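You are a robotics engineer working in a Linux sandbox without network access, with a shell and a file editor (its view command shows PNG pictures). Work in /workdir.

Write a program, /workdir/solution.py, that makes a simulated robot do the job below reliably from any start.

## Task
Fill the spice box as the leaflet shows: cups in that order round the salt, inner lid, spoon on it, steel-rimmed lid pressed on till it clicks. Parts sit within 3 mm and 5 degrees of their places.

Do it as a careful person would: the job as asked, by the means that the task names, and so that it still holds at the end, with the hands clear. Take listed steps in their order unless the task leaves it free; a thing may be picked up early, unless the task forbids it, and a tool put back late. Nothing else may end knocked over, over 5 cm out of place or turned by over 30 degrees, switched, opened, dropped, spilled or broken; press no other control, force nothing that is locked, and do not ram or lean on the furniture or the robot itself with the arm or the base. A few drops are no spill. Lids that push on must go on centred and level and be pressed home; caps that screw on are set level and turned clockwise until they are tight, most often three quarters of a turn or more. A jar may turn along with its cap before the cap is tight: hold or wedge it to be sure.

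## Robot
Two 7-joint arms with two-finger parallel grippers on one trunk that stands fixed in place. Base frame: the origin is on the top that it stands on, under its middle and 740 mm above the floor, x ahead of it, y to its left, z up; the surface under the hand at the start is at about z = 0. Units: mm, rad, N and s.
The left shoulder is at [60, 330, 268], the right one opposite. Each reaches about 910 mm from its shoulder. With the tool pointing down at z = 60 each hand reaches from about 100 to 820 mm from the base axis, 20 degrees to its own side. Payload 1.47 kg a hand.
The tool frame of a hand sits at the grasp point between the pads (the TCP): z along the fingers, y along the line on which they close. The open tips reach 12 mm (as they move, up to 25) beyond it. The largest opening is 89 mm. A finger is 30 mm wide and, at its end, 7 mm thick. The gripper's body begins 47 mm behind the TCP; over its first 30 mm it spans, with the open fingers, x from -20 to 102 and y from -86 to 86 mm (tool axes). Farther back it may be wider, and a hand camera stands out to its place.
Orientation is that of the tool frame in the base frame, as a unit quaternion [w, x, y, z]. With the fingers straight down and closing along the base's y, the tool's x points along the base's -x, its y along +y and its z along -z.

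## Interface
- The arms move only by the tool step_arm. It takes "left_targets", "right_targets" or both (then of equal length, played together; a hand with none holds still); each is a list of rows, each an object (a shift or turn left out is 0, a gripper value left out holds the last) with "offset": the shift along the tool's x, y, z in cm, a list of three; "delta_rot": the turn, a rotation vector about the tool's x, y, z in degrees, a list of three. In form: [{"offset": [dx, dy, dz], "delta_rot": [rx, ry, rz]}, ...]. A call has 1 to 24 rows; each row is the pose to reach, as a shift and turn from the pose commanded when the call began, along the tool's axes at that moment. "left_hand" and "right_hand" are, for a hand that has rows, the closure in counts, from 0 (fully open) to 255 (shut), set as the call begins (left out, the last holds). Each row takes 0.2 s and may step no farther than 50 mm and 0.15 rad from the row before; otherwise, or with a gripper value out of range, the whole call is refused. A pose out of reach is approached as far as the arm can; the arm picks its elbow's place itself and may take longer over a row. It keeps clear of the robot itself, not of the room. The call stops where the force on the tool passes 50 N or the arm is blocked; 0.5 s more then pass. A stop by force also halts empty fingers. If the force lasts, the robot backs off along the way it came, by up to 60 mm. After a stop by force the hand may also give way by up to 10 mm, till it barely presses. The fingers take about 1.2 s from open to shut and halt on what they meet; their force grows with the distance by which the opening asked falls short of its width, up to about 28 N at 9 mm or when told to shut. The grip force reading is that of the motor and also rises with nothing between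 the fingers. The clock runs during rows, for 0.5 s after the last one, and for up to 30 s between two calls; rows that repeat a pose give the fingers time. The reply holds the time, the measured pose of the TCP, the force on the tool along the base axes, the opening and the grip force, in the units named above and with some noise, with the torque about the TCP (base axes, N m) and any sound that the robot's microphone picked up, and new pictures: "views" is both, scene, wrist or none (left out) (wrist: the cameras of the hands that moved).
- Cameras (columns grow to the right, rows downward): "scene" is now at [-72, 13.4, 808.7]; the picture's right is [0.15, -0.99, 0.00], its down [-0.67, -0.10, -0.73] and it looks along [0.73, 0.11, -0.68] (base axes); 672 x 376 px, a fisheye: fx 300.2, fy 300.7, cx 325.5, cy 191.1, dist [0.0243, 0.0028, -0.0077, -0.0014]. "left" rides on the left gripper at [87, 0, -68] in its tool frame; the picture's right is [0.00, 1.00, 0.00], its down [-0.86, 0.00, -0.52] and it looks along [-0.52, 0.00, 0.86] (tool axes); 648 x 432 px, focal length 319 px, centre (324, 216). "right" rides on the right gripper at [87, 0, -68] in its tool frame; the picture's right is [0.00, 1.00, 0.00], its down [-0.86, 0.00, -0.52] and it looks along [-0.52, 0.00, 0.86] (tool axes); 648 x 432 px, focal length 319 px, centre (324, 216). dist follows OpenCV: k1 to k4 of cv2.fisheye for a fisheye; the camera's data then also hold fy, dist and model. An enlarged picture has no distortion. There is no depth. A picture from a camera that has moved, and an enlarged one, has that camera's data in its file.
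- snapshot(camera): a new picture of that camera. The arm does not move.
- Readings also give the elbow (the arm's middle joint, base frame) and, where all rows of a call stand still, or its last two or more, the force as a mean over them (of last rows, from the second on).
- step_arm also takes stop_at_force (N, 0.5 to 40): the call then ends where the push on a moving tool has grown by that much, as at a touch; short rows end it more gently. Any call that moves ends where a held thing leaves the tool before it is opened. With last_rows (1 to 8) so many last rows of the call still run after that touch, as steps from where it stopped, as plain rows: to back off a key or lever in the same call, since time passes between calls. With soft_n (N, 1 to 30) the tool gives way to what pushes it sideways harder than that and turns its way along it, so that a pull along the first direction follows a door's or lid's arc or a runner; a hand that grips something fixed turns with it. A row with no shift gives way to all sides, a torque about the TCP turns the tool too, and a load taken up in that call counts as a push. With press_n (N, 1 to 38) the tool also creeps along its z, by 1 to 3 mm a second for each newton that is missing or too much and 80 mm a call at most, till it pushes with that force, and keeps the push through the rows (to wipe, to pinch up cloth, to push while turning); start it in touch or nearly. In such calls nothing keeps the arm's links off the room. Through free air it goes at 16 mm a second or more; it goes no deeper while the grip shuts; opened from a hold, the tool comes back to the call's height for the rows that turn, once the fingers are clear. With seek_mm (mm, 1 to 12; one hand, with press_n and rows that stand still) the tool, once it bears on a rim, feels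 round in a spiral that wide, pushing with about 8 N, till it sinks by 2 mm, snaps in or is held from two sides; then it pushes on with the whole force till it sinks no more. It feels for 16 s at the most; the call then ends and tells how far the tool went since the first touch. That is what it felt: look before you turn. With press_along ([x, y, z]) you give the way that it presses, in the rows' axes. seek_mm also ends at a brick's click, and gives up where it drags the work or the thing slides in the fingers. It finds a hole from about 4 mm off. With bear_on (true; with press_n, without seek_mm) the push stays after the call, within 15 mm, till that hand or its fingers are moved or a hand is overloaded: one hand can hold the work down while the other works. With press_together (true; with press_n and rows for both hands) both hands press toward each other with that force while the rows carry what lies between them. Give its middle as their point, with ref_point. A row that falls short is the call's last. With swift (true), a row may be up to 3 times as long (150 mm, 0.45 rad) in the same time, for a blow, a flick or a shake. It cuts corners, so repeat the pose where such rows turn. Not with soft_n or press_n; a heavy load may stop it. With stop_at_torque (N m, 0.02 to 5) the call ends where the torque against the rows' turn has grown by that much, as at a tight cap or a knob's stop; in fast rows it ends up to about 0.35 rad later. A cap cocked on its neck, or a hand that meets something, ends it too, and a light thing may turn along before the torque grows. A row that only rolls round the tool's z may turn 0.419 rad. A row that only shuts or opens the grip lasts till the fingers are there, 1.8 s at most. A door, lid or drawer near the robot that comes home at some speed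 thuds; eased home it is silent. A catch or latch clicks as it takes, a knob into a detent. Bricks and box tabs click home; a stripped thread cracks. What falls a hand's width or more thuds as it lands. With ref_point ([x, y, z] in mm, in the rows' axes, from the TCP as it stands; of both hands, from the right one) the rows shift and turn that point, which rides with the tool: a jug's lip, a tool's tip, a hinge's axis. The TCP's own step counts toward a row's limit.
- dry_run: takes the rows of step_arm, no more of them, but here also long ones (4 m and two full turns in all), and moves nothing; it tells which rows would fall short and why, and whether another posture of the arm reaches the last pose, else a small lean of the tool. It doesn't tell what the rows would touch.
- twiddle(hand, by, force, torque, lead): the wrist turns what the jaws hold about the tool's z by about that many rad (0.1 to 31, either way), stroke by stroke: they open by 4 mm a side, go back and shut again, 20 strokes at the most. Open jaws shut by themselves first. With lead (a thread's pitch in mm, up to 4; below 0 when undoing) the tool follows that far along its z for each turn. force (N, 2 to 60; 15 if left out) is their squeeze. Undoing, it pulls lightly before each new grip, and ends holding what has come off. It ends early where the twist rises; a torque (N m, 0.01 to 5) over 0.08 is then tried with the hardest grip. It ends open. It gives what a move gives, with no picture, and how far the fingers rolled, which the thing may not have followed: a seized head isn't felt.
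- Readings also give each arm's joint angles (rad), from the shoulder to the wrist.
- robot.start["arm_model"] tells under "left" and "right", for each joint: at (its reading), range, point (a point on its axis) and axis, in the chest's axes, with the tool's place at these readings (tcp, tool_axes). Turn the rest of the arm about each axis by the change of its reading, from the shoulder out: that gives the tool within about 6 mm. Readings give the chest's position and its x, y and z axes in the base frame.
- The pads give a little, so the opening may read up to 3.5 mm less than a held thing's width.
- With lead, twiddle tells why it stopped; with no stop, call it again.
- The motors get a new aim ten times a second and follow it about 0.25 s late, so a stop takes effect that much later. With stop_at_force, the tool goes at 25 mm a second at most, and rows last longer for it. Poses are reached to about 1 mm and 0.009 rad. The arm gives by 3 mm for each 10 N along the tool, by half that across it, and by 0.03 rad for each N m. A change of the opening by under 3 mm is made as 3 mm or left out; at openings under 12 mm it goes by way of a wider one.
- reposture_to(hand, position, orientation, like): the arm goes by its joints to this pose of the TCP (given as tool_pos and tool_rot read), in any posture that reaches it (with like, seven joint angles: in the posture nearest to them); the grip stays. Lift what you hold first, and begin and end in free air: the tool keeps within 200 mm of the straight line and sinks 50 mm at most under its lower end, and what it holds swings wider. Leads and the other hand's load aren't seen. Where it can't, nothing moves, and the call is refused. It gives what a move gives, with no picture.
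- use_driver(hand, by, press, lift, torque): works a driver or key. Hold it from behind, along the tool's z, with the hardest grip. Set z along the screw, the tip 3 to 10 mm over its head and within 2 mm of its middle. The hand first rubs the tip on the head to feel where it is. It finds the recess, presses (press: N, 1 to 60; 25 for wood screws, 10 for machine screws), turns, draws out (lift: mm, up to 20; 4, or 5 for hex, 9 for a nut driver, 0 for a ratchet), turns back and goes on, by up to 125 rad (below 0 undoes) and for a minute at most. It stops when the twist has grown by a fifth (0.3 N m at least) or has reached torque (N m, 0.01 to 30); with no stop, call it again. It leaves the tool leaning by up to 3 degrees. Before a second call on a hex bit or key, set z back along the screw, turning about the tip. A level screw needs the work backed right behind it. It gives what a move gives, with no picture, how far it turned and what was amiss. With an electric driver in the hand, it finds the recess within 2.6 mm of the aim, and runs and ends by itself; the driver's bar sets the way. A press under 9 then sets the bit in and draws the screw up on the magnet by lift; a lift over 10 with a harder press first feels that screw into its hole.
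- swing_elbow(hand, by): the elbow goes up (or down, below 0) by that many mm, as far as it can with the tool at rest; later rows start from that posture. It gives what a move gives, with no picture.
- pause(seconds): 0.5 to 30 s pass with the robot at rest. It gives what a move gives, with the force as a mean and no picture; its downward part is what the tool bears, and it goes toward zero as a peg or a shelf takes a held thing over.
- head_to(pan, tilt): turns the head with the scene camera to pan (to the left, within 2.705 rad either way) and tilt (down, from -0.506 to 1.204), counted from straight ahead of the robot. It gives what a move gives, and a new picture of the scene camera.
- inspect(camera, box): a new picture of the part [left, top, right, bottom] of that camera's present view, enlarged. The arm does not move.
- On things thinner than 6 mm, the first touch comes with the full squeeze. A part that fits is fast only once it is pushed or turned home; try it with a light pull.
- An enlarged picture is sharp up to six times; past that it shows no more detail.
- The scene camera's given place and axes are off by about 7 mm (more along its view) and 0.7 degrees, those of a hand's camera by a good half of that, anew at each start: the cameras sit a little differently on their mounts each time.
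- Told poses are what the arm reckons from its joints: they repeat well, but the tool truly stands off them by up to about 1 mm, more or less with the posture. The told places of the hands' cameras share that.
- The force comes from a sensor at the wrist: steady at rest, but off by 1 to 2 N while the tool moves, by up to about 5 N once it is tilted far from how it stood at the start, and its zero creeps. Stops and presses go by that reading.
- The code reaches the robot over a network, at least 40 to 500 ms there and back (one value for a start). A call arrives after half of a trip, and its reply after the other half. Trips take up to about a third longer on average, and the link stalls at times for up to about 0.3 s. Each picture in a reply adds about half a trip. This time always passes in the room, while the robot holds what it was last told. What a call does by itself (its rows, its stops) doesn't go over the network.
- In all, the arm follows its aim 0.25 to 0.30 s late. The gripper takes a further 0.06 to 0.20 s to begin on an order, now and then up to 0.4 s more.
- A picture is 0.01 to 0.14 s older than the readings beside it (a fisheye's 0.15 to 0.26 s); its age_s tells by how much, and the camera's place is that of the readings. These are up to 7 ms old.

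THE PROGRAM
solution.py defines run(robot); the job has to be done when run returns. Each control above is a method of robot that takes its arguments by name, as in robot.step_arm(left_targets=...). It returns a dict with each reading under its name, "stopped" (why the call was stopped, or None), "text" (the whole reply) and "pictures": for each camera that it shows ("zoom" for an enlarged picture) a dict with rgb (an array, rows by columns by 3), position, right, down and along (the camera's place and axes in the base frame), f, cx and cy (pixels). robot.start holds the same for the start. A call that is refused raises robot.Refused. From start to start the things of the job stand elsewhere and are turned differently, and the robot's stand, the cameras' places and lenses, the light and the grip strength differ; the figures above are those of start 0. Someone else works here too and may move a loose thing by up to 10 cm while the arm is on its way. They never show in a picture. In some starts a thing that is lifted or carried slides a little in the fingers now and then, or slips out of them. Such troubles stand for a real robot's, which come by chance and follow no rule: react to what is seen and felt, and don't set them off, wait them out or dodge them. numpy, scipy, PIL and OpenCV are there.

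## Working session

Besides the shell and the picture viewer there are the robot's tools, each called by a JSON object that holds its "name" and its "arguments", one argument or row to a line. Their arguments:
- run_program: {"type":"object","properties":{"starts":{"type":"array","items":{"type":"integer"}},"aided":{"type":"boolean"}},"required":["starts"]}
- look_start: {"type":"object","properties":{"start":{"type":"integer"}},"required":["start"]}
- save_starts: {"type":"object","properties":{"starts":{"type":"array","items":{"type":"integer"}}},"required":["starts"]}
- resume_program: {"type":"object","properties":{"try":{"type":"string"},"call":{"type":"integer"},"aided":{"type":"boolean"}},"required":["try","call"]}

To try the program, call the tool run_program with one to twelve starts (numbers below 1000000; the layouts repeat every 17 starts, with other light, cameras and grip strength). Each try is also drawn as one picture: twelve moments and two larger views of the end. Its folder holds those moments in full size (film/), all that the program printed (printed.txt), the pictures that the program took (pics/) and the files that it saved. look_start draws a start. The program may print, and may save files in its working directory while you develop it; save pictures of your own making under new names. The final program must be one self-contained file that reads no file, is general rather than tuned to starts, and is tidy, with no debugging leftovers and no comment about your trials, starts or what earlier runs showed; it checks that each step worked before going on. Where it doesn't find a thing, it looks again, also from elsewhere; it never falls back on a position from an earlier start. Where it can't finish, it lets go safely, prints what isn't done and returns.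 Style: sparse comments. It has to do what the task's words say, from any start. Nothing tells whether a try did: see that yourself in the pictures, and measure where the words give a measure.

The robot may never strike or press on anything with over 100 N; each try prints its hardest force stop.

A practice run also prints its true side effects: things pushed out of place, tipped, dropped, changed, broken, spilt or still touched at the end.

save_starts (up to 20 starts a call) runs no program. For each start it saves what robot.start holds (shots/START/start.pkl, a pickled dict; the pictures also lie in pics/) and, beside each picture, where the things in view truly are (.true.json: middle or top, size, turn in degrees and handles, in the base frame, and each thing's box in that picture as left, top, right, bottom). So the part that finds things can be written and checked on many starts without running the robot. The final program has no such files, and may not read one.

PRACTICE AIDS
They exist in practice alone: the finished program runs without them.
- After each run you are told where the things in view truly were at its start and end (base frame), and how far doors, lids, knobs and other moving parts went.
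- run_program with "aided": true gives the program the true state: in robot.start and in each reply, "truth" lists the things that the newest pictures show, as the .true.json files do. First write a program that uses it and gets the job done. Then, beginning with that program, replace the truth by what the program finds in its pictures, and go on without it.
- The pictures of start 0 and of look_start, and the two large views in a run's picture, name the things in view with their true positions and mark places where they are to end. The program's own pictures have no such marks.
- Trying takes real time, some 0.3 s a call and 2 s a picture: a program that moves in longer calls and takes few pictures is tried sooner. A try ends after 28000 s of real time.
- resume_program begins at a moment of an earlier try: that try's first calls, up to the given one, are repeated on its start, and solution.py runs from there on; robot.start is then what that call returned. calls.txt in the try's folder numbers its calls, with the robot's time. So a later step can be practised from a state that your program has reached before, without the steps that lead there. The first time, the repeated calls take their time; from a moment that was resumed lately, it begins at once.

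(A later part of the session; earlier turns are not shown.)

View /tmp/o.png

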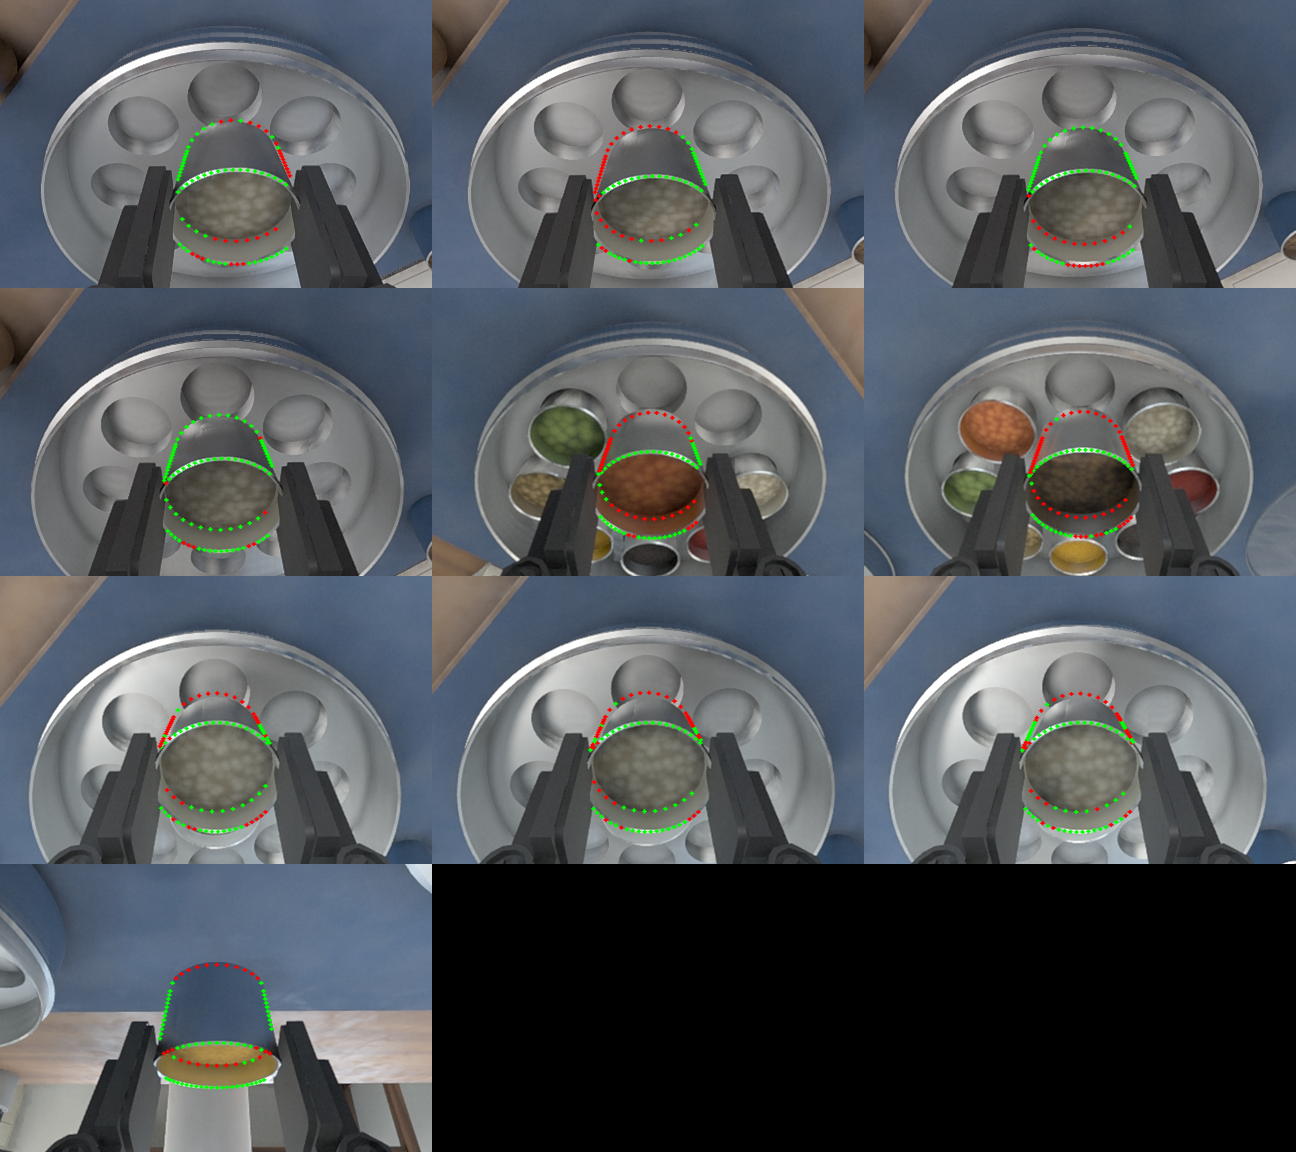

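```bash
cd /workdir && wc -l src/*.py && cat src/a_head.py src/b_arm.py src/c_view.py
```

```text
  116 src/a_head.py
   84 src/b_arm.py
  208 src/c_view.py
   83 src/d_things.py
  273 src/e_parts.py
   69 src/f_hand.py
   71 src/g_room.py
   59 src/h_plan.py
  474 src/i_job.py
 1437 total
"""Fill the spice box: nine cups, inner lid, spoon, outer lid. Lengths in mm, angles in degrees."""
import copy
import itertools
from collections import namedtuple

import cv2
import numpy as np
from scipy.ndimage import gaussian_filter, gaussian_filter1d, map_coordinates, maximum_filter
from scipy.optimize import least_squares, linear_sum_assignment
from scipy.spatial.transform import Rotation

# The leaflet's order, each spice with its well (eighths of a turn from straight ahead; 8 is the middle) and its look:
# the logarithms of red over green, green over blue, green and graininess.
SPICES = {
    'salt': (8, [0.01, 0.03, 5.27, -4.41]),
    'urad dal': (3, [0.07, 0.17, 5.08, -3.10]),
    'chilli powder': (2, [0.90, 0.10, 3.96, -4.20]),
    'mustard seed': (1, [0.07, 0.01, 3.92, -3.91]),
    'turmeric': (0, [0.32, 1.13, 4.84, -4.24]),
    'coriander seed': (7, [0.19, 0.39, 4.59, -2.67]),
    'cardamom': (6, [-0.15, 0.61, 4.63, -2.99]),
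    'red lentil': (5, [0.62, 0.50, 4.49, -3.13]),
    'cumin seed': (4, [0.23, 0.27, 4.23, -3.14]),
}
SPOON_OFFSET, SPOON_WELL = 50.3, 4

UP = np.array([0.0, 0.0, 1.0])
TABLE_MIDDLE, TABLE_HALF = np.array([370.0, 0.0]), np.array([340.0, 720.0])
LEVELS = (-12, -6, 0, 6, 12)  # apparent heights before a camera is calibrated
CAMERA, CAMERA_PITCH = np.array([87.0, 0.0, -68.0]), 31.1
COLUMN, KEEP_OFF, MAST, HOVER = 56.0, 87.0, 62.0, 160.0

# The parts' sizes; heights count from a part's own foot.
BOARD = 12.0
BOX_RADIUS, BOX_INSIDE, BOX_HEIGHT, TRAY, SEAT = 102.9, 99.7, 50.0, 18.0, 4.0
WELL_RING, WELL_RADIUS = 67.5, 20.8
LID_SHEET, LID_SEAT = 3.0, 40.0
LEAFLET_HALF, LEAFLET_DEPTH, LEAFLET_HEIGHT = 210.0, 193.0, 265.0
CUP_HEIGHT, FILL_DEPTH, RIM_HALF = 34.0, 8.7, 0.55

# Doubts in a fit: three shifts and three turns.
UPRIGHT, SEATED, FREE = [10, 10, 8, 0.2, 0.2, 1], [10, 10, 1, 1, 1, 10], [10, 10, 8, 12, 12, 12]


class Trouble(Exception):
    """A step did not work out."""


def unit(v):
    return v / np.maximum(np.linalg.norm(v, axis=-1, keepdims=True), 1e-12)


def heading(angle):
    a = np.radians(angle)
    return np.stack([np.cos(a), np.sin(a), 0 * a], -1)


def bearing(v):
    return np.degrees(np.arctan2(v[..., 1], v[..., 0]))


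def wrap(angle, period=360.0):
    return (angle + period / 2) % period - period / 2


def turn(vector):
    return Rotation.from_rotvec(vector, degrees=True).as_matrix()


def turn_of(rot):
    return Rotation.from_matrix(rot).as_rotvec(degrees=True)


def between(a, b):
    return np.degrees(np.arccos(np.clip(np.sum(unit(a) * unit(b), -1), -1, 1)))


def flat(v):
    return np.linalg.norm(np.asarray(v)[..., :2], axis=-1)


def frame(pos, rot=np.eye(3)):
    pose = np.zeros(np.broadcast_shapes(np.shape(pos)[:-1], np.shape(rot)[:-2]) + (4, 4))
    pose[..., :3, :3], pose[..., :3, 3], pose[..., 3, 3] = rot, pos, 1
    return pose


def shifted(pose, by):
    return frame(by) @ pose


def apply(pose, points):
    return points @ np.swapaxes(pose[..., :3, :3], -1, -2) + pose[..., None, :3, 3]


def tool_frame(side, pitch=0.0):
    """Fingers down and the camera toward `side`; a positive pitch lifts the camera's side."""
    x = heading(side)
    return np.column_stack([x, np.cross(-UP, x), -UP]) @ turn([0, pitch, 0])


def side_of(pose):
    return bearing(pose[..., :3, 1]) + 90


def turned(pose, about, angles):
    """A pose turned about the vertical through a point."""
    return frame(about, turn(np.multiply.outer(angles, UP))) @ shifted(pose, -about)


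def backed(pose, by):
    return shifted(pose, -np.asarray(by)[..., None] * pose[..., :3, 2])


def rim_radius(big):
    return 21.5 + 6.0 * big


# ---------------------------------------------------------------- arms

def tip_reach(opening):
    return np.interp(opening, [0, 19, 32, 44, 54, 63, 76, 89], [24.8, 25.4, 25.0, 23.8, 22.4, 20.7, 17.2, 12.4])


class Kinematics:
    def __init__(self, model, chest, chest_axes):
        rot = np.array(chest_axes).T
        self.points = np.array(model['point']) @ rot.T + chest
        self.axes = unit(np.array(model['axis']) @ rot.T)
        self.tcp = rot @ model['tcp'] + chest
        self.rot = rot @ np.array(model['tool_axes']).T
        self.at = np.array(model['at'])
        self.low, self.high = np.array(model['range']).T
        self.shoulder = self.points[0]
        self.skew = np.cross(np.eye(3)[None], self.axes[:, None])

    def forward(self, q):
        """Joint places, joint axes and tool poses for a batch of postures."""
        rot, shift = np.tile(np.eye(3), (len(q), 1, 1)), np.zeros((len(q), 3))
        points, axes = [], []
        for i, k in enumerate(self.skew):
            points.append(rot @ self.points[i] + shift)
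            axes.append(rot @ self.axes[i])
            a = (q[:, i] - self.at[i])[:, None, None]
            rot = rot @ (np.eye(3) + np.sin(a) * k + (1 - np.cos(a)) * (k @ k))
            shift = points[-1] - rot @ self.points[i]
        return np.stack(points, 1), np.stack(axes, 1), rot @ self.tcp + shift, rot @ self.rot

    def solve(self, poses, q, rounds=30):
        """Postures near q that reach the poses, and which of them do."""
        pos, rot = poses[:, :3, 3], poses[:, :3, :3]
        low, high = self.low + 0.06, self.high - 0.06
        for _ in range(rounds):
            points, axes, tcp, now = self.forward(q)
            spin = Rotation.from_matrix(rot @ now.transpose(0, 2, 1)).as_rotvec()
            error = np.concatenate([(pos - tcp) / 300, spin], 1)
            size = np.linalg.norm(error, axis=1)
            if size.max() < 0.002:
                break
            jac = np.concatenate([np.cross(axes, tcp[:, None] - points) / 300, axes], 2)
            room = np.minimum(q - low, high - q)
            weighted = jac * np.clip(room / 0.4, 0.03, 1)[..., None]
            gram = jac.transpose(0, 2, 1) @ weighted + 5e-4 * np.eye(6)
            error /= np.maximum(1, size / 0.5)[:, None]
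            q = np.clip(q + (weighted @ np.linalg.solve(gram, error[..., None]))[..., 0], low, high)
        return q, size < 0.004

    def postures(self, poses, flipped=False):
        """Elbow-up postures for a batch of poses; the flipped wrist works close to the arm's own foot."""
        pos, rot = poses[:, :3, 3], poses[:, :3, :3]
        sense = np.sign(self.axes[0, 2])
        wrist = pos - 240 * rot[:, :, 2] - self.shoulder
        q = np.tile([0, -0.3, 0, 2.7, 2.7, -0.8, 0] if flipped else [0, -0.2, 0, 2.1, 0, 1.1, 0], (len(pos), 1))
        q[:, 0] = sense * np.radians(bearing(wrist))
        roll = sense * np.radians(bearing(wrist) - bearing(rot[:, :, 0]))
        q[:, 4] *= np.where(roll < 0, -1, 1)
        q[:, 6] = np.clip(roll - q[:, 4], -2.8, 2.8)
        return self.solve(poses, q)

    def strain(self, q):
        """A cost for joints near their ends and for a hand near the arm's own column."""
        room = np.minimum(q - self.low, self.high - q)
        points, _, tcp, rot = self.forward(q)
        balls = np.array([[0, 52, 8, 8], [0, -52, 8, 8], [0, 62, -40, 20], [0, -62, -40, 20], [82, 0, -70, 10],
                          [0, 0, -110, 42], [0, 0, -170, 42], [0, 0, -240, 30]])
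        gap = (flat(apply(frame(tcp, rot), balls[:, :3]) - points[:, :1]) - balls[:, 3]).min(1) - KEEP_OFF
        return ((np.clip(1 - room / 0.5, 0, 1) ** 2).sum(1) + np.clip(-q[:, 1] - 0.8, 0, 2) + 0.15 * abs(q[:, 4])
                + 2 * np.clip(1 - gap / 18, 0, 3) ** 2)

    def arcs(self, starts, ends, long_way):
        """Paths that swing round the shoulder; the tool turns the short or the long way round."""
        t = np.linspace(0, 1, 11)[1:, None]
        a, b = starts[:, :3, 3] - self.shoulder, ends[:, :3, 3] - self.shoulder
        radius, angle = flat(a) + t * (flat(b) - flat(a)), bearing(a) + t * (bearing(b) - bearing(a))
        pos = self.shoulder + radius[..., None] * heading(angle) + (a + t[..., None] * (b - a)) * UP
        spin = wrap(side_of(ends) - side_of(starts))
        spin -= 360 * np.sign(spin) * long_way
        rest = turn_of(turn(-spin[:, None] * UP) @ ends[:, :3, :3] @ starts[:, :3, :3].transpose(0, 2, 1))
        rot = [turn(k * spin[:, None] * UP) @ turn(k * rest) @ starts[:, :3, :3] for k in t]
        return frame(pos, np.array(rot)).swapaxes(0, 1)


# ---------------------------------------------------------------- pictures

def circle(centre, radius, count):
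    """A curve: points and tangents, side by side."""
    angles = np.arange(count) * 360 / count
    return np.hstack([centre + radius * heading(angles), heading(angles + 90)])


def segment(a, b, count):
    return np.hstack([np.linspace(a, b, count + 2)[1:-1], np.tile(unit(b - a), (count, 1))])


def sample(image, uv, order=1):
    if image.ndim == 3:
        return np.stack([sample(image[..., c], uv, order) for c in range(image.shape[2])], -1)
    return map_coordinates(image, [uv[..., 1], uv[..., 0]], order=order, mode='constant')


def edge_field(image, blur):
    """Direction of the local edges as a doubled angle, of length near 1 wherever there is an edge."""
    image = cv2.GaussianBlur(np.sqrt(image + 4), (0, 0), blur)
    gy, gx = np.gradient(image, axis=(0, 1))
    parts = np.dstack([(gx * gx - gy * gy).sum(2), (2 * gx * gy).sum(2), (gx * gx + gy * gy).sum(2)])
    parts = cv2.GaussianBlur(parts, (0, 0), blur)
    return parts[..., :2] / (parts[..., 2:] + 0.03 / blur ** 2)


class View:
    """A hand camera's picture; `mount` is the hand's running estimate of its camera's mounting error."""

    def __init__(self, picture, mount, solids=()):
        self.rgb = picture['rgb'].astype(np.float32)
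        self.smooth = cv2.GaussianBlur(self.rgb, (0, 0), 0.7)
        self.size = np.array(self.rgb.shape[1::-1])
        self.f = picture['f']
        self.middle = np.array([picture['cx'], picture['cy']]) - 0.5
        self.told = np.array(picture['position'], float)
        self.told_axes = np.column_stack([picture[k] for k in ('right', 'down', 'along')])
        self.mount = mount
        self.clear = np.zeros(self.rgb.shape[:2], np.uint8)
        self.clear[2:-2, 2:-2] = 1
        for solid in solids:
            self.hide(solid)

    @property
    def eye(self):
        return self.told + self.told_axes @ self.mount[:3]

    @property
    def axes(self):
        return self.told_axes @ turn(self.mount[3:])

    def project(self, points):
        d = (points - self.eye) @ self.axes
        return self.middle + self.f * d[..., :2] / np.maximum(d[..., 2:], 1)

    def ray(self, uv):
        uv = (np.asarray(uv) - self.middle) / self.f
        return np.concatenate([uv, np.ones_like(uv[..., :1])], -1) @ self.axes.T

    def onto(self, points, z):
        """Where the lines of sight through the points meet the level z."""
        d = points - self.eye
        return self.eye + d * (z - self.eye[2]) / d[..., 2:]

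    def scale(self, point):
        return self.f / ((point - self.eye) @ self.axes[:, 2])

    def hide(self, solid):
        solid = solid[(solid - self.eye) @ self.axes[:, 2] > 15]
        if len(solid) > 2:
            cv2.fillConvexPoly(self.clear, cv2.convexHull(self.project(solid).astype(np.int32)), 0)

    def shows(self, points):
        return sample(self.clear, self.project(points), 0) > 0

    def across(self, curve):
        """A curve's pixels and the unit normals there (outward for a circle that faces the camera)."""
        uv = self.project(curve[:, :3])
        along = unit(self.project(curve[:, :3] + 0.1 * curve[:, 3:]) - uv)
        return uv, along[:, ::-1] * [-1, 1]


class Plan:
    """A view redrawn as a map at the level z, rows along y and columns along x."""

    def __init__(self, view, z, middle, half, cell, blur=1.0):
        self.view, self.z, self.cell = view, z, cell
        self.origin = np.asarray(middle)[:2] - half
        size = (2 * np.broadcast_to(half, 2) / cell).astype(int) + 1
        self.grid = self.place(np.stack(np.meshgrid(*map(np.arange, size)), -1))
        uv = view.project(self.grid).astype(np.float32)
        shrink = abs(view.scale(np.r_[middle[:2], z])) * cell
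        image = cv2.GaussianBlur(view.rgb, (0, 0), min(0.4 * shrink, 6)) if shrink > 1.5 else view.rgb
        self.rgb = cv2.remap(image, uv, None, cv2.INTER_LINEAR, borderMode=cv2.BORDER_REPLICATE)
        self.clear = cv2.remap(view.clear, uv, None, cv2.INTER_NEAREST).astype(np.float32)
        self.field = edge_field(self.rgb, blur) * self.clear[..., None]

    @property
    def pale(self):
        return self.rgb.min(2) > 0.78 * self.rgb.max(2)

    def place(self, index):
        xy = self.origin + np.asarray(index) * self.cell
        return np.concatenate([xy, np.full_like(xy[..., :1], self.z, float)], -1)

    def match(self, curve, anchor, least=0.7):
        """How well the curve follows edges when its anchor is moved to each cell."""
        at = self.view.onto(curve[:, :3], self.z)[:, :2]
        along = unit(self.view.onto(curve[:, :3] + 0.1 * curve[:, 3:], self.z)[:, :2] - at)
        index = np.rint((at - anchor[:2]) / self.cell).astype(int)
        reach = min(abs(index).max(), 400)
        index = np.clip(index, -reach, reach) + reach
        kernel = np.zeros((2 * reach + 1, 2 * reach + 1, 3), np.float32)
        weights = np.c_[along[:, 1] ** 2 - along[:, 0] ** 2, -2 * along.prod(1), np.ones(len(at))]
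        np.add.at(kernel, (index[:, 1], index[:, 0]), weights / len(at))
        c, s, seen = (cv2.filter2D(layer, -1, kernel[..., k], borderType=cv2.BORDER_CONSTANT)
                      for k, layer in enumerate((self.field[..., 0], self.field[..., 1], self.clear)))
        return (c + s) / np.maximum(seen, least)

    def mean(self, layer, radius):
        n = int(radius / self.cell)
        disc = (np.hypot(*np.mgrid[-n:n + 1, -n:n + 1]) <= n + 0.3).astype(np.float32)
        seen = cv2.filter2D(self.clear, -1, disc, borderType=cv2.BORDER_CONSTANT)
        total = cv2.filter2D((layer * self.clear).astype(np.float32), -1, disc, borderType=cv2.BORDER_CONSTANT)
        return total / np.maximum(seen, 0.5 * disc.sum())

    def best(self, score):
        row, column = np.unravel_index(score.argmax(), score.shape)
        return score[row, column], self.grid[row, column]

    def peaks(self, score, least, apart):
        top = (score >= maximum_filter(score, int(2 * apart / self.cell) + 1)) & (score > least)
        return sorted(zip(score[top], self.grid[top]), key=lambda peak: -peak[0])


def find_edges(view, curve, kind, reach):
    """Searches `reach` mm to both sides of a curve.

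    kind 0: any step; -1 or 1: darker or brighter outward; between 0 and 1: a pale line of that half width."""
    uv, normal = view.across(curve)
    scale = view.scale(curve[:, :3])
    width = np.maximum(reach * scale, 1.6)
    steps = np.linspace(-1, 1, 33)
    offsets = width[:, None] * steps

    def slope(shift):
        at = uv[:, None] + (offsets + shift)[..., None] * normal[:, None]
        gap = np.maximum(0.6, width / 20)[:, None, None] * normal[:, None]
        return np.sqrt(sample(view.smooth, at + gap) + 4) - np.sqrt(sample(view.smooth, at - gap) + 4)

    line = (kind > 0) & (kind < 1)
    half = np.where(line, np.maximum(kind * scale, 0.9), 0)[:, None]
    outer = slope(half)
    response = np.where((kind == 0)[:, None], np.sqrt((outer ** 2).mean(2)), outer.mean(2) * kind[:, None])
    if line.any():
        response[line] = ((slope(-half) - outer) @ [0.2, 0.35, 0.45])[line]
    response = gaussian_filter1d(response, 0.8, axis=1)
    rows = np.arange(len(uv))
    peak = (response >= np.roll(response, 1, 1)) & (response >= np.roll(response, -1, 1))
    k = (peak * response / (abs(response) + 0.5) * (1 - 0.4 * steps ** 2)).argmax(1)
    inside = (k > 0) & (k < len(steps) - 1)
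    k = np.clip(k, 1, len(steps) - 2)
    a, b, c = (response[rows, k + i] for i in (-1, 0, 1))
    offset = (steps[k] + np.clip((a - c) / np.minimum(a - 2 * b + c, -1e-6) / 2, -1, 1) / 16) * width
    return uv + offset[:, None] * normal, normal / scale[:, None], inside & (b > 0.12)


def support(view, curve, kind, facing):
    """Which points of a curve lie on an edge, and which are in sight."""
    sight = facing & view.shows(curve[:, :3])
    uv, normal, good = find_edges(view, curve, kind, 1.3)
    gap = ((view.project(curve[:, :3]) - uv) * normal).sum(1)
    return sight & good & (abs(gap) < np.maximum(0.5, 0.7 * np.linalg.norm(normal, axis=1))), sight


def agreement(seen, part=slice(None), least=0.35):
    agree, sight = seen[0][part], seen[1][part]
    return agree.sum() / max(sight.sum(), least * len(sight))


def fit(views, model, start, spread, reaches):
    """Moves a model's parameters till its curves lie on the edges in the views.

    model(x, view) gives the curve, the kind of each edge and which points face the camera."""
    x = np.array(start, float)
    stiff = 1 / np.square(spread)
    for reach in reaches:
        found = []
        for view in views:
            curve, kind, facing = model(x, view)
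            uv, normal, good = find_edges(view, curve, kind, reach)
            found.append((view, uv, normal * (good & facing & view.shows(curve[:, :3]))[:, None]))

        def gaps(y):
            return np.concatenate([((view.project(model(y, view)[0][:, :3]) - uv) * normal).sum(1)
                                   for view, uv, normal in found])

        now = gaps(x)
        jac = np.array([gaps(x + 0.01 * e) - now for e in np.eye(len(x))]).T / 0.01
        step = np.zeros(len(x))
        for _ in range(6):
            weighted = jac.T / (max(0.15, reach / 6) ** 2 + (now + jac @ step) ** 2) / 4
            step = -np.linalg.solve(weighted @ jac + np.diag(stiff), weighted @ now + stiff * (x - start))
        x += step
    return x
```

```bash
cd /workdir && cat src/d_things.py
```

```text
# ---------------------------------------------------------------- the box

def wells(box):
    """Middles of the eight wells of the ring and of the salt's, at the tray's level; box is x, y, foot, turn."""
    out = heading(box[3] + 45 * np.arange(8))
    return np.r_[WELL_RING * out, [[0, 0, 0]]] + box[:3] + TRAY * UP


def box_curves(box, view, filled=()):
    """The rim's far side, the edges of the empty wells and the rims of the cups in the others."""
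    eye, top = view.eye, box[:3] + BOX_HEIGHT * UP
    rim = circle(top, BOX_RADIUS, 144)
    far = np.sum(unit(rim[:, :3] - eye) * unit(rim[:, :3] - top), 1) > 0.08
    curves, kinds = [rim], [np.zeros(144)]
    tops = wells(box) + (SEAT + CUP_HEIGHT - TRAY) * UP
    for k, well in enumerate(wells(box)):
        big = k == 8
        curves.append(circle(tops[k], rim_radius(big), 32) if k in filled
                      else circle(well, WELL_RADIUS + 6 * big, 32))
        kinds.append(np.full(32, RIM_HALF if k in filled else 0))
    inner = np.vstack(curves[1:])[:, :3]
    open_to_sky = flat(view.onto(inner, top[2]) - top) < BOX_RADIUS - 3
    for k in filled:
        behind = flat(view.onto(inner, tops[k, 2]) - tops[k]) < rim_radius(k == 8) + 2
        open_to_sky &= ~behind | (np.arange(len(inner)) // 32 == k)
    return np.vstack(curves), np.concatenate(kinds), np.r_[far, open_to_sky]


def fit_box(view, box, filled=(), reach=2.5, lift=0.3):
    reaches = [r for r in (7, 5, 3.5, 2.5) if r <= reach] + [1.5, 1.0]
    box = fit([view], lambda x, view: box_curves(x, view, filled), box, [20, 20, lift, 10], reaches)
    seen = support(view, *box_curves(box, view, filled))
    return min(agreement(seen, slice(144), 0.2), agreement(seen, slice(144, None), 0.2)), box


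def find_box(view, filled=(), near=None, levels=(0,)):
    """The box in a view, as (quality, box). `near` is a former box: the search and the turn keep close to it."""
    middle, half = (TABLE_MIDDLE, TABLE_HALF) if near is None else (near[:2], 240)
    places = []
    for level in levels:
        plan = Plan(view, BOARD + BOX_HEIGHT + level, middle, half, 2.0)
        anchor = np.r_[middle, plan.z]
        score = plan.match(circle(anchor, BOX_RADIUS, 240), anchor, 0.5)
        places += [(value, at, BOARD + level) for value, at in plan.peaks(score, 0.15, 12)[:3]]
    best = 0.0, None
    for _, at, foot in sorted(places, key=lambda p: -p[0])[:8]:
        tray = Plan(view, foot + TRAY, at, 125, 1.0, 1.3)
        guesses = []
        for angle in np.arange(-22.5, 22.5, 3) + (0 if near is None else near[3]):
            curve, _, facing = box_curves(np.r_[at[:2], foot, angle], view, filled)
            facing[:144] = False
            value, place = tray.best(tray.match(curve[facing], at, 0.4) * (flat(tray.grid - at) < 10))
            guesses.append((value, np.r_[place[:2], foot, angle]))
        guess = max(guesses, key=lambda g: g[0])[1]
        best = max(best, fit_box(view, guess, filled, 3.5, 3.0 if len(levels) > 1 else 0.5), key=lambda f: f[0])
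        if best[0] > 0.6:
            break
    return best


def calibrate(views, box):
    """Fits a camera's mounting error to several views of the empty box; gives (quality, box)."""
    mount = views[0].mount
    found = [find_box(view, near=box, levels=LEVELS) for view in views]
    marks = [(view, view.project(wells(b))) for view, (quality, b) in zip(views, found) if quality > 0.5]
    if len(marks) < 3:
        return 0.0, box
    start, spread = np.r_[box[[0, 1, 3]], np.zeros(6)], np.array([50, 50, 20, 4, 4, 6, 0.4, 0.4, 0.4])

    def unpack(x):
        mount[:] = x[3:]
        return np.r_[x[:2], BOARD, x[2]]

    def misfit(x):
        places = wells(unpack(x))
        return np.concatenate([(view.project(places) - uv).ravel() / 2 for view, uv in marks] + [(x - start) / spread])

    views = [view for view, _ in marks]
    x = least_squares(misfit, start).x
    box = unpack(fit(views, lambda x, view: box_curves(unpack(x), view), x, spread / 4, [2.5, 1.5, 1.0, 1.0]))
    return min(agreement(support(view, *box_curves(box, view))) for view in views), box
```

```bash
cd /workdir && cat src/e_parts.py
```

```text
# ---------------------------------------------------------------- loose parts

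def cone(eye, upper, lower, count):
    """Upper circle, lower circle and flanks of a round body given by two (radius, height), and where its wall shows."""
    (r1, z1), (r0, z0) = upper, lower
    circles = np.vstack([circle(z1 * UP, r1, count), circle(z0 * UP, r0, count // 2)])
    taper = (r1 - r0) / (z1 - z0)
    cos = (r1 + taper * (eye[2] - z1)) / max(flat(eye), 1e-6)
    a, b = heading(bearing(eye) + np.degrees(np.arccos(np.clip(cos, -1, 1))) * np.array([1, -1]))
    flanks = [segment(r0 * a + z0 * UP, r1 * a + z1 * UP, count // 4), segment(r1 * b + z1 * UP, r0 * b + z0 * UP, count // 4)]
    sight = unit(eye - circles[:, :3])
    wall = (np.sum((np.cross(circles[:, 3:], UP) - taper * UP) * sight, 1) > 0)
    end_on = abs(np.sum(circles[:, 3:] * sight, 1)) > 0.9
    return np.vstack([circles] + flanks), np.r_[wall, np.full(count // 2, cos < 0.75)], np.r_[end_on, np.zeros(count // 2, bool)]


class Part:
    """A loose part. Its pose has z along its axis; curves() gives its edges in its own frame, the telling ones first."""
    name = None
    pose = None
    quality = 0.0
    lying = False
    cell = 1.0
    enough = 0.5
    view = None
    detours = 0

    @property
    def pos(self):
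        return self.pose[:3, 3]

    @property
    def tilt(self):
        return between(self.pose[:3, 2], UP)

    def at(self, pose):
        other = copy.copy(self)
        other.pose = pose
        return other

    def edges(self, pose, view):
        curve, kind, facing = self.curves((view.eye - pose[:3, 3]) @ pose[:3, :3])
        return np.hstack([apply(pose, curve[:, :3]), curve[:, 3:] @ pose[:3, :3].T]), kind, facing

    def steering(self, count):
        return np.ones(count, bool)

    def fitted(self, views, spread, reach=2.5, axes=np.eye(3)):
        """A copy moved onto the edges in the views; `spread` is the doubt in its shift and turn along the axes."""
        def pose(x):
            return frame(self.pos + axes @ x[:3], turn(axes @ x[3:]) @ self.pose[:3, :3])

        def model(x, view):
            curve, kind, facing = self.edges(pose(x), view)
            return curve, kind, facing & self.steering(len(curve))

        x = fit(views, model, np.zeros(6), spread, [r for r in (6, 4, 2.5) if r <= reach] + [1.5, 1.0])
        found = self.at(pose(x))
        found.quality = min(found.rate(support(view, *self.edges(found.pose, view))) for view in views)
        return found

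    def search(self, view, near, within, floors=(0, BOARD)):
        """The best match within some distance of a point, over the ways in which the part may rest."""
        anchor = view.onto(near, floors[-1] + 13)
        plan = Plan(view, anchor[2], anchor, within + 1.2 * self.radius + 25, self.cell)
        inside = flat(plan.grid - anchor) < within
        found = []
        for stances, spread in self.stances(floors):
            scored = []
            for part, rot, height in stances:
                curve, _, facing = part.edges(frame(view.onto(anchor, height), rot), view)
                value, place = plan.best(plan.match(curve[facing], anchor) * inside)
                scored.append((value, part.at(frame(view.onto(place, height), rot))))
            found += [guess.fitted([view], spread) for _, guess in sorted(scored, key=lambda s: -s[0])[:2 + len(scored) // 18]]
        return self.choose(found, view)

    def choose(self, found, view):
        return max(found, key=lambda part: part.quality)

    def pinches(self, rots, point, depth):
        """Tool poses in the part's frame with the fingertips `depth` past a point."""
        return frame(point - rots[:, :, 2] * (tip_reach(self.width) - depth), rots)


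class Cup(Part):
    """Its frame lies halfway up its axis."""
    colour = None
    cell = 0.8
    enough = 0.66
    play, entry = [5, 0.7, 5, 1, 10, 1], 18

    def __init__(self, big=None):
        self.big = big
        self.radius = rim_radius(big is not False) + RIM_HALF
        self.width = 2 * self.radius

    @property
    def lying(self):
        return self.pose[2, 2] < 0.5

    @property
    def rim(self):
        return self.pos + CUP_HEIGHT / 2 * self.pose[:3, 2]

    def curves(self, eye):
        radius, top = rim_radius(self.big), CUP_HEIGHT / 2
        mouth = eye[2] - top > 0.1 * np.linalg.norm(eye)
        ends = ((radius, top), (radius - 2.9, -14.5)) if mouth else ((radius + 0.45, top + 0.7), (radius - 3.4, -16.3))
        body, facing, end_on = cone(eye, *ends, 64)
        facing[:64] |= mouth
        facing[64:96] |= eye[2] < -top
        fill = circle((top - FILL_DEPTH) * UP, radius - 1.15, 32)
        through = fill[:, :3] + (eye - fill[:, :3]) * FILL_DEPTH / max(eye[2] - top + FILL_DEPTH, 1)
        kind = np.r_[np.full(64, RIM_HALF * mouth), np.zeros(96)]
        return np.vstack([body, fill]), kind, np.r_[facing & ~end_on, mouth & (flat(through) < radius - 1.5)]

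    def steering(self, count):
        return self.lying | (np.arange(count) < 64)

    def rate(self, seen):
        if self.lying:
            return agreement(seen)
        return 0.7 * agreement(seen, slice(64), 0.6) + 0.3 * agreement(seen, slice(64, None), 0.1)

    def stances(self, floors):
        cups = [Cup(False), Cup(True)] if self.big is None else [self]
        upright = [(cup, np.eye(3), floor + CUP_HEIGHT / 2) for cup in cups for floor in floors]
        leaning = [(cup, turn(25 * heading(a)), np.mean(floors) + 17) for cup in cups for a in range(0, 360, 20)]
        lying = [(cup, turn(83 * heading(a)), np.mean(floors) + cup.radius - 3) for cup in cups for a in range(0, 360, 10)]
        return (upright, UPRIGHT), (leaning, FREE), (lying, FREE)

    def choose(self, found, view):
        """A rim on its own allows two poses, mirrored about the line of sight; the other edges decide."""
        best = super().choose(found, view)
        if not best.lying:
            half = turn(180 * unit(view.eye - best.rim))
            rot = half @ best.pose[:3, :3]
            found.append(best.at(frame(best.rim - CUP_HEIGHT / 2 * rot[:, 2], rot)).fitted([view], FREE))
        return max(found, key=lambda cup: cup.quality + 0.05 * (cup.tilt < 1.5) - 0.05 * (36 < cup.tilt < 70))

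    def spots(self, view):
        """Places with edges that run in all directions, away from pale things."""
        plan = Plan(view, 25, TABLE_MIDDLE, TABLE_HALF, 2.0)
        gy, gx = np.gradient(cv2.GaussianBlur(np.log(plan.rgb + 12), (0, 0), 0.8), axis=(0, 1))
        c, s, power = (gx * gx - gy * gy).sum(2), (2 * gx * gy).sum(2), (gx * gx + gy * gy).sum(2)
        c, s, power = (plan.mean(layer / (power + 0.004), 28) for layer in (c, s, power))
        score = gaussian_filter(power - np.hypot(c, s), 3) * (plan.mean(plan.pale, 64) < 0.55) * plan.clear
        return [at for _, at in plan.peaks(score, 0.42, 20)]

    def grips(self):
        """By the rim, straight or pitched about the line on which the fingers close; and their costs.

        A lying cup can also be taken by its waist or its foot."""
        top = CUP_HEIGHT / 2
        if self.lying:
            up = bearing(self.pose[2, :3])
            holds = [(pitch, top) for pitch in range(36, 61, 6)] + list(itertools.product(range(72, 135, 6), (4, -9)))
            ways = [(up + 90 + 90 * way, way * pitch, height) for way in (1, -1) for pitch, height in holds]
        else:
            ways = [(side, pitch, top) for side in range(0, 360, 15) for pitch in (0, -12, 12, -24, 24, -34)]
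        _, pitches, heights = np.array(ways).T
        rots = np.array([tool_frame(side, pitch) for side, pitch, _ in ways])
        return self.pinches(rots, heights[:, None] * UP, 9.0), np.minimum(abs(pitches), 60) / 15 + (heights < 0)

    def posts(self):
        lean = flat(self.pose[:3, 2])
        return [[*self.pos[:2], self.radius + 8 * np.sqrt(lean), self.rim[2] + self.radius * lean]]

    def outline(self):
        return np.vstack([circle(z * UP, self.radius, 12)[:, :3] for z in (-CUP_HEIGHT / 2, CUP_HEIGHT / 2)])

    def measure_colour(self, view):
        """Hue, brightness and graininess of the filling."""
        steps = np.arange(-11, 11.1, 0.5)
        grid = np.stack(np.meshgrid(steps, steps, [CUP_HEIGHT / 2 - FILL_DEPTH]), -1)[:, :, 0]
        image = np.log(sample(view.smooth, view.project(apply(self.pose, grid))) + 6)
        red, green, blue = np.median(image, axis=(0, 1))
        grain = gaussian_filter(image.mean(2), 1.5) - gaussian_filter(image.mean(2), 5)
        self.colour = np.array([red - green, green - blue, green, np.log(np.median(abs(grain)) + 0.004)])


class Lid(Part):
    """Its frame lies in the middle of its foot."""

    def curves(self, eye):
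        knob, facing, _ = cone(eye, *self.knob, 32)
        facing[:32] = ~facing[:32]
        rings = [circle(height * UP, radius, 96) for radius, height, _ in self.rings]
        kind = np.r_[np.ones(len(knob)), np.repeat([r[2] for r in self.rings], 96)]
        return np.vstack([knob] + rings), kind, np.r_[facing, np.ones(96 * len(rings), bool)]

    def steering(self, count):
        return np.arange(count) < 160

    def rate(self, seen):
        return np.sqrt(agreement(seen, slice(64), 0.15) * agreement(seen, slice(64, 160)))

    def stances(self, floors):
        return [([(self, np.eye(3), level)], [10, 10, 5, 1, 1, 1]) for level in (*floors, floors[-1] + 10)]

    def spots(self, view):
        """Middles of large circles."""
        radius, height, _ = self.rings[-1]
        plan = Plan(view, BOARD + height, TABLE_MIDDLE, TABLE_HALF, 2.0)
        anchor = np.r_[view.eye[:2], plan.z]
        score = plan.match(circle(anchor, radius, 240), anchor, 0.5)
        return [at - height * UP for _, at in plan.peaks(score, 0.12, 40)[:4]]

    def grips(self):
        rots = np.array([tool_frame(side) for side in range(0, 360, 20)])
        return self.pinches(rots, self.height * UP, self.depth), np.zeros(len(rots))

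    def posts(self):
        x, y, z = self.pos
        return [[x, y, self.radius, z + self.rings[0][1] + 1], [x, y, self.width / 2, z + self.height]]

    def outline(self):
        return circle(0, self.radius, 24)[:, :3]


class InnerLid(Lid):
    name, radius, width, height, depth = 'inner lid', 98.5, 18.0, 21.0, 14.0
    play, entry = [3, 0.5, 3, 0.5, 1, 0.5], 18
    knob, rings = ((9.0, 19.6), (8.0, 4.5)), [(98.5, 8.0, 0)]

    def rate(self, seen):
        """The clear sheet does not show against the box, only the knob."""
        return agreement(seen, slice(64), 0.15) if 40 < self.pos[2] < 70 else super().rate(seen)


class OuterLid(Lid):
    name, radius, width, height, depth = 'steel-rimmed lid', 107.0, 28.3, 48.0, 18.0
    play, entry = [3, 0.7, 3, 1, 2, 1], 14
    knob, rings = ((14.0, 45.2), (13.2, 28.0)), [(94.0, 24.8, 1), (105.0, 24.5, -1)]


class Spoon(Part):
    """Its frame lies in the middle of its underside, x toward the bowl."""
    name, radius, width, height = 'spoon', 41.0, 9.0, 11.0
    play, entry = [4, 0.5, 2, 1, 4, 1], 10

    def curves(self, eye):
        corners = np.array([[17, -4.5, 3], [-41, -4.5, 3], [-41, 4.5, 3], [17, 4.5, 3]])
        handle = [segment(a, b, n) for a, b, n in zip(corners, corners[1:], (24, 4, 24))]
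        curve = np.vstack([circle([29, 0, 10.5], 11.8, 32)] + handle)
        return curve, np.zeros(len(curve)), np.ones(len(curve), bool)

    def rate(self, seen):
        return (agreement(seen, slice(32), 0.5) + agreement(seen, slice(32, None), 0.2)) / 2

    def stances(self, floors):
        return [([(self, turn(a * UP), floors[-1] + 4) for a in range(0, 360, 8)], [10, 10, 8, 1, 1, 12])]

    def spots(self, view):
        """Middles of long brass-coloured patches."""
        plan = Plan(view, 25, TABLE_MIDDLE, TABLE_HALF, 1.5)
        red, green, blue = plan.rgb.transpose(2, 0, 1) + 6
        brass = (green > 1.5 * blue) & (red > green) & (red < 1.6 * green) & (plan.clear > 0)
        outlines = cv2.findContours(brass.astype(np.uint8), cv2.RETR_EXTERNAL, cv2.CHAIN_APPROX_NONE)[0]
        boxes = [cv2.minAreaRect(outline)[:2] for outline in outlines]
        return [plan.place(at) for at, size in boxes if 50 < max(size) * plan.cell < 140]

    def grips(self):
        rots = np.array([tool_frame(0), tool_frame(180)])
        return self.pinches(rots, np.zeros(3), 2.0), np.array([0, 1.0])

    def posts(self):
        return [[*(self.pos + along * self.pose[:3, 0])[:2], 14, self.pos[2] + self.height] for along in (-29, 0, 29)]

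    def outline(self):
        return np.array([[-41, 0, 0], [41, 0, 0], [29, 12, 0], [29, -12, 0]])
```

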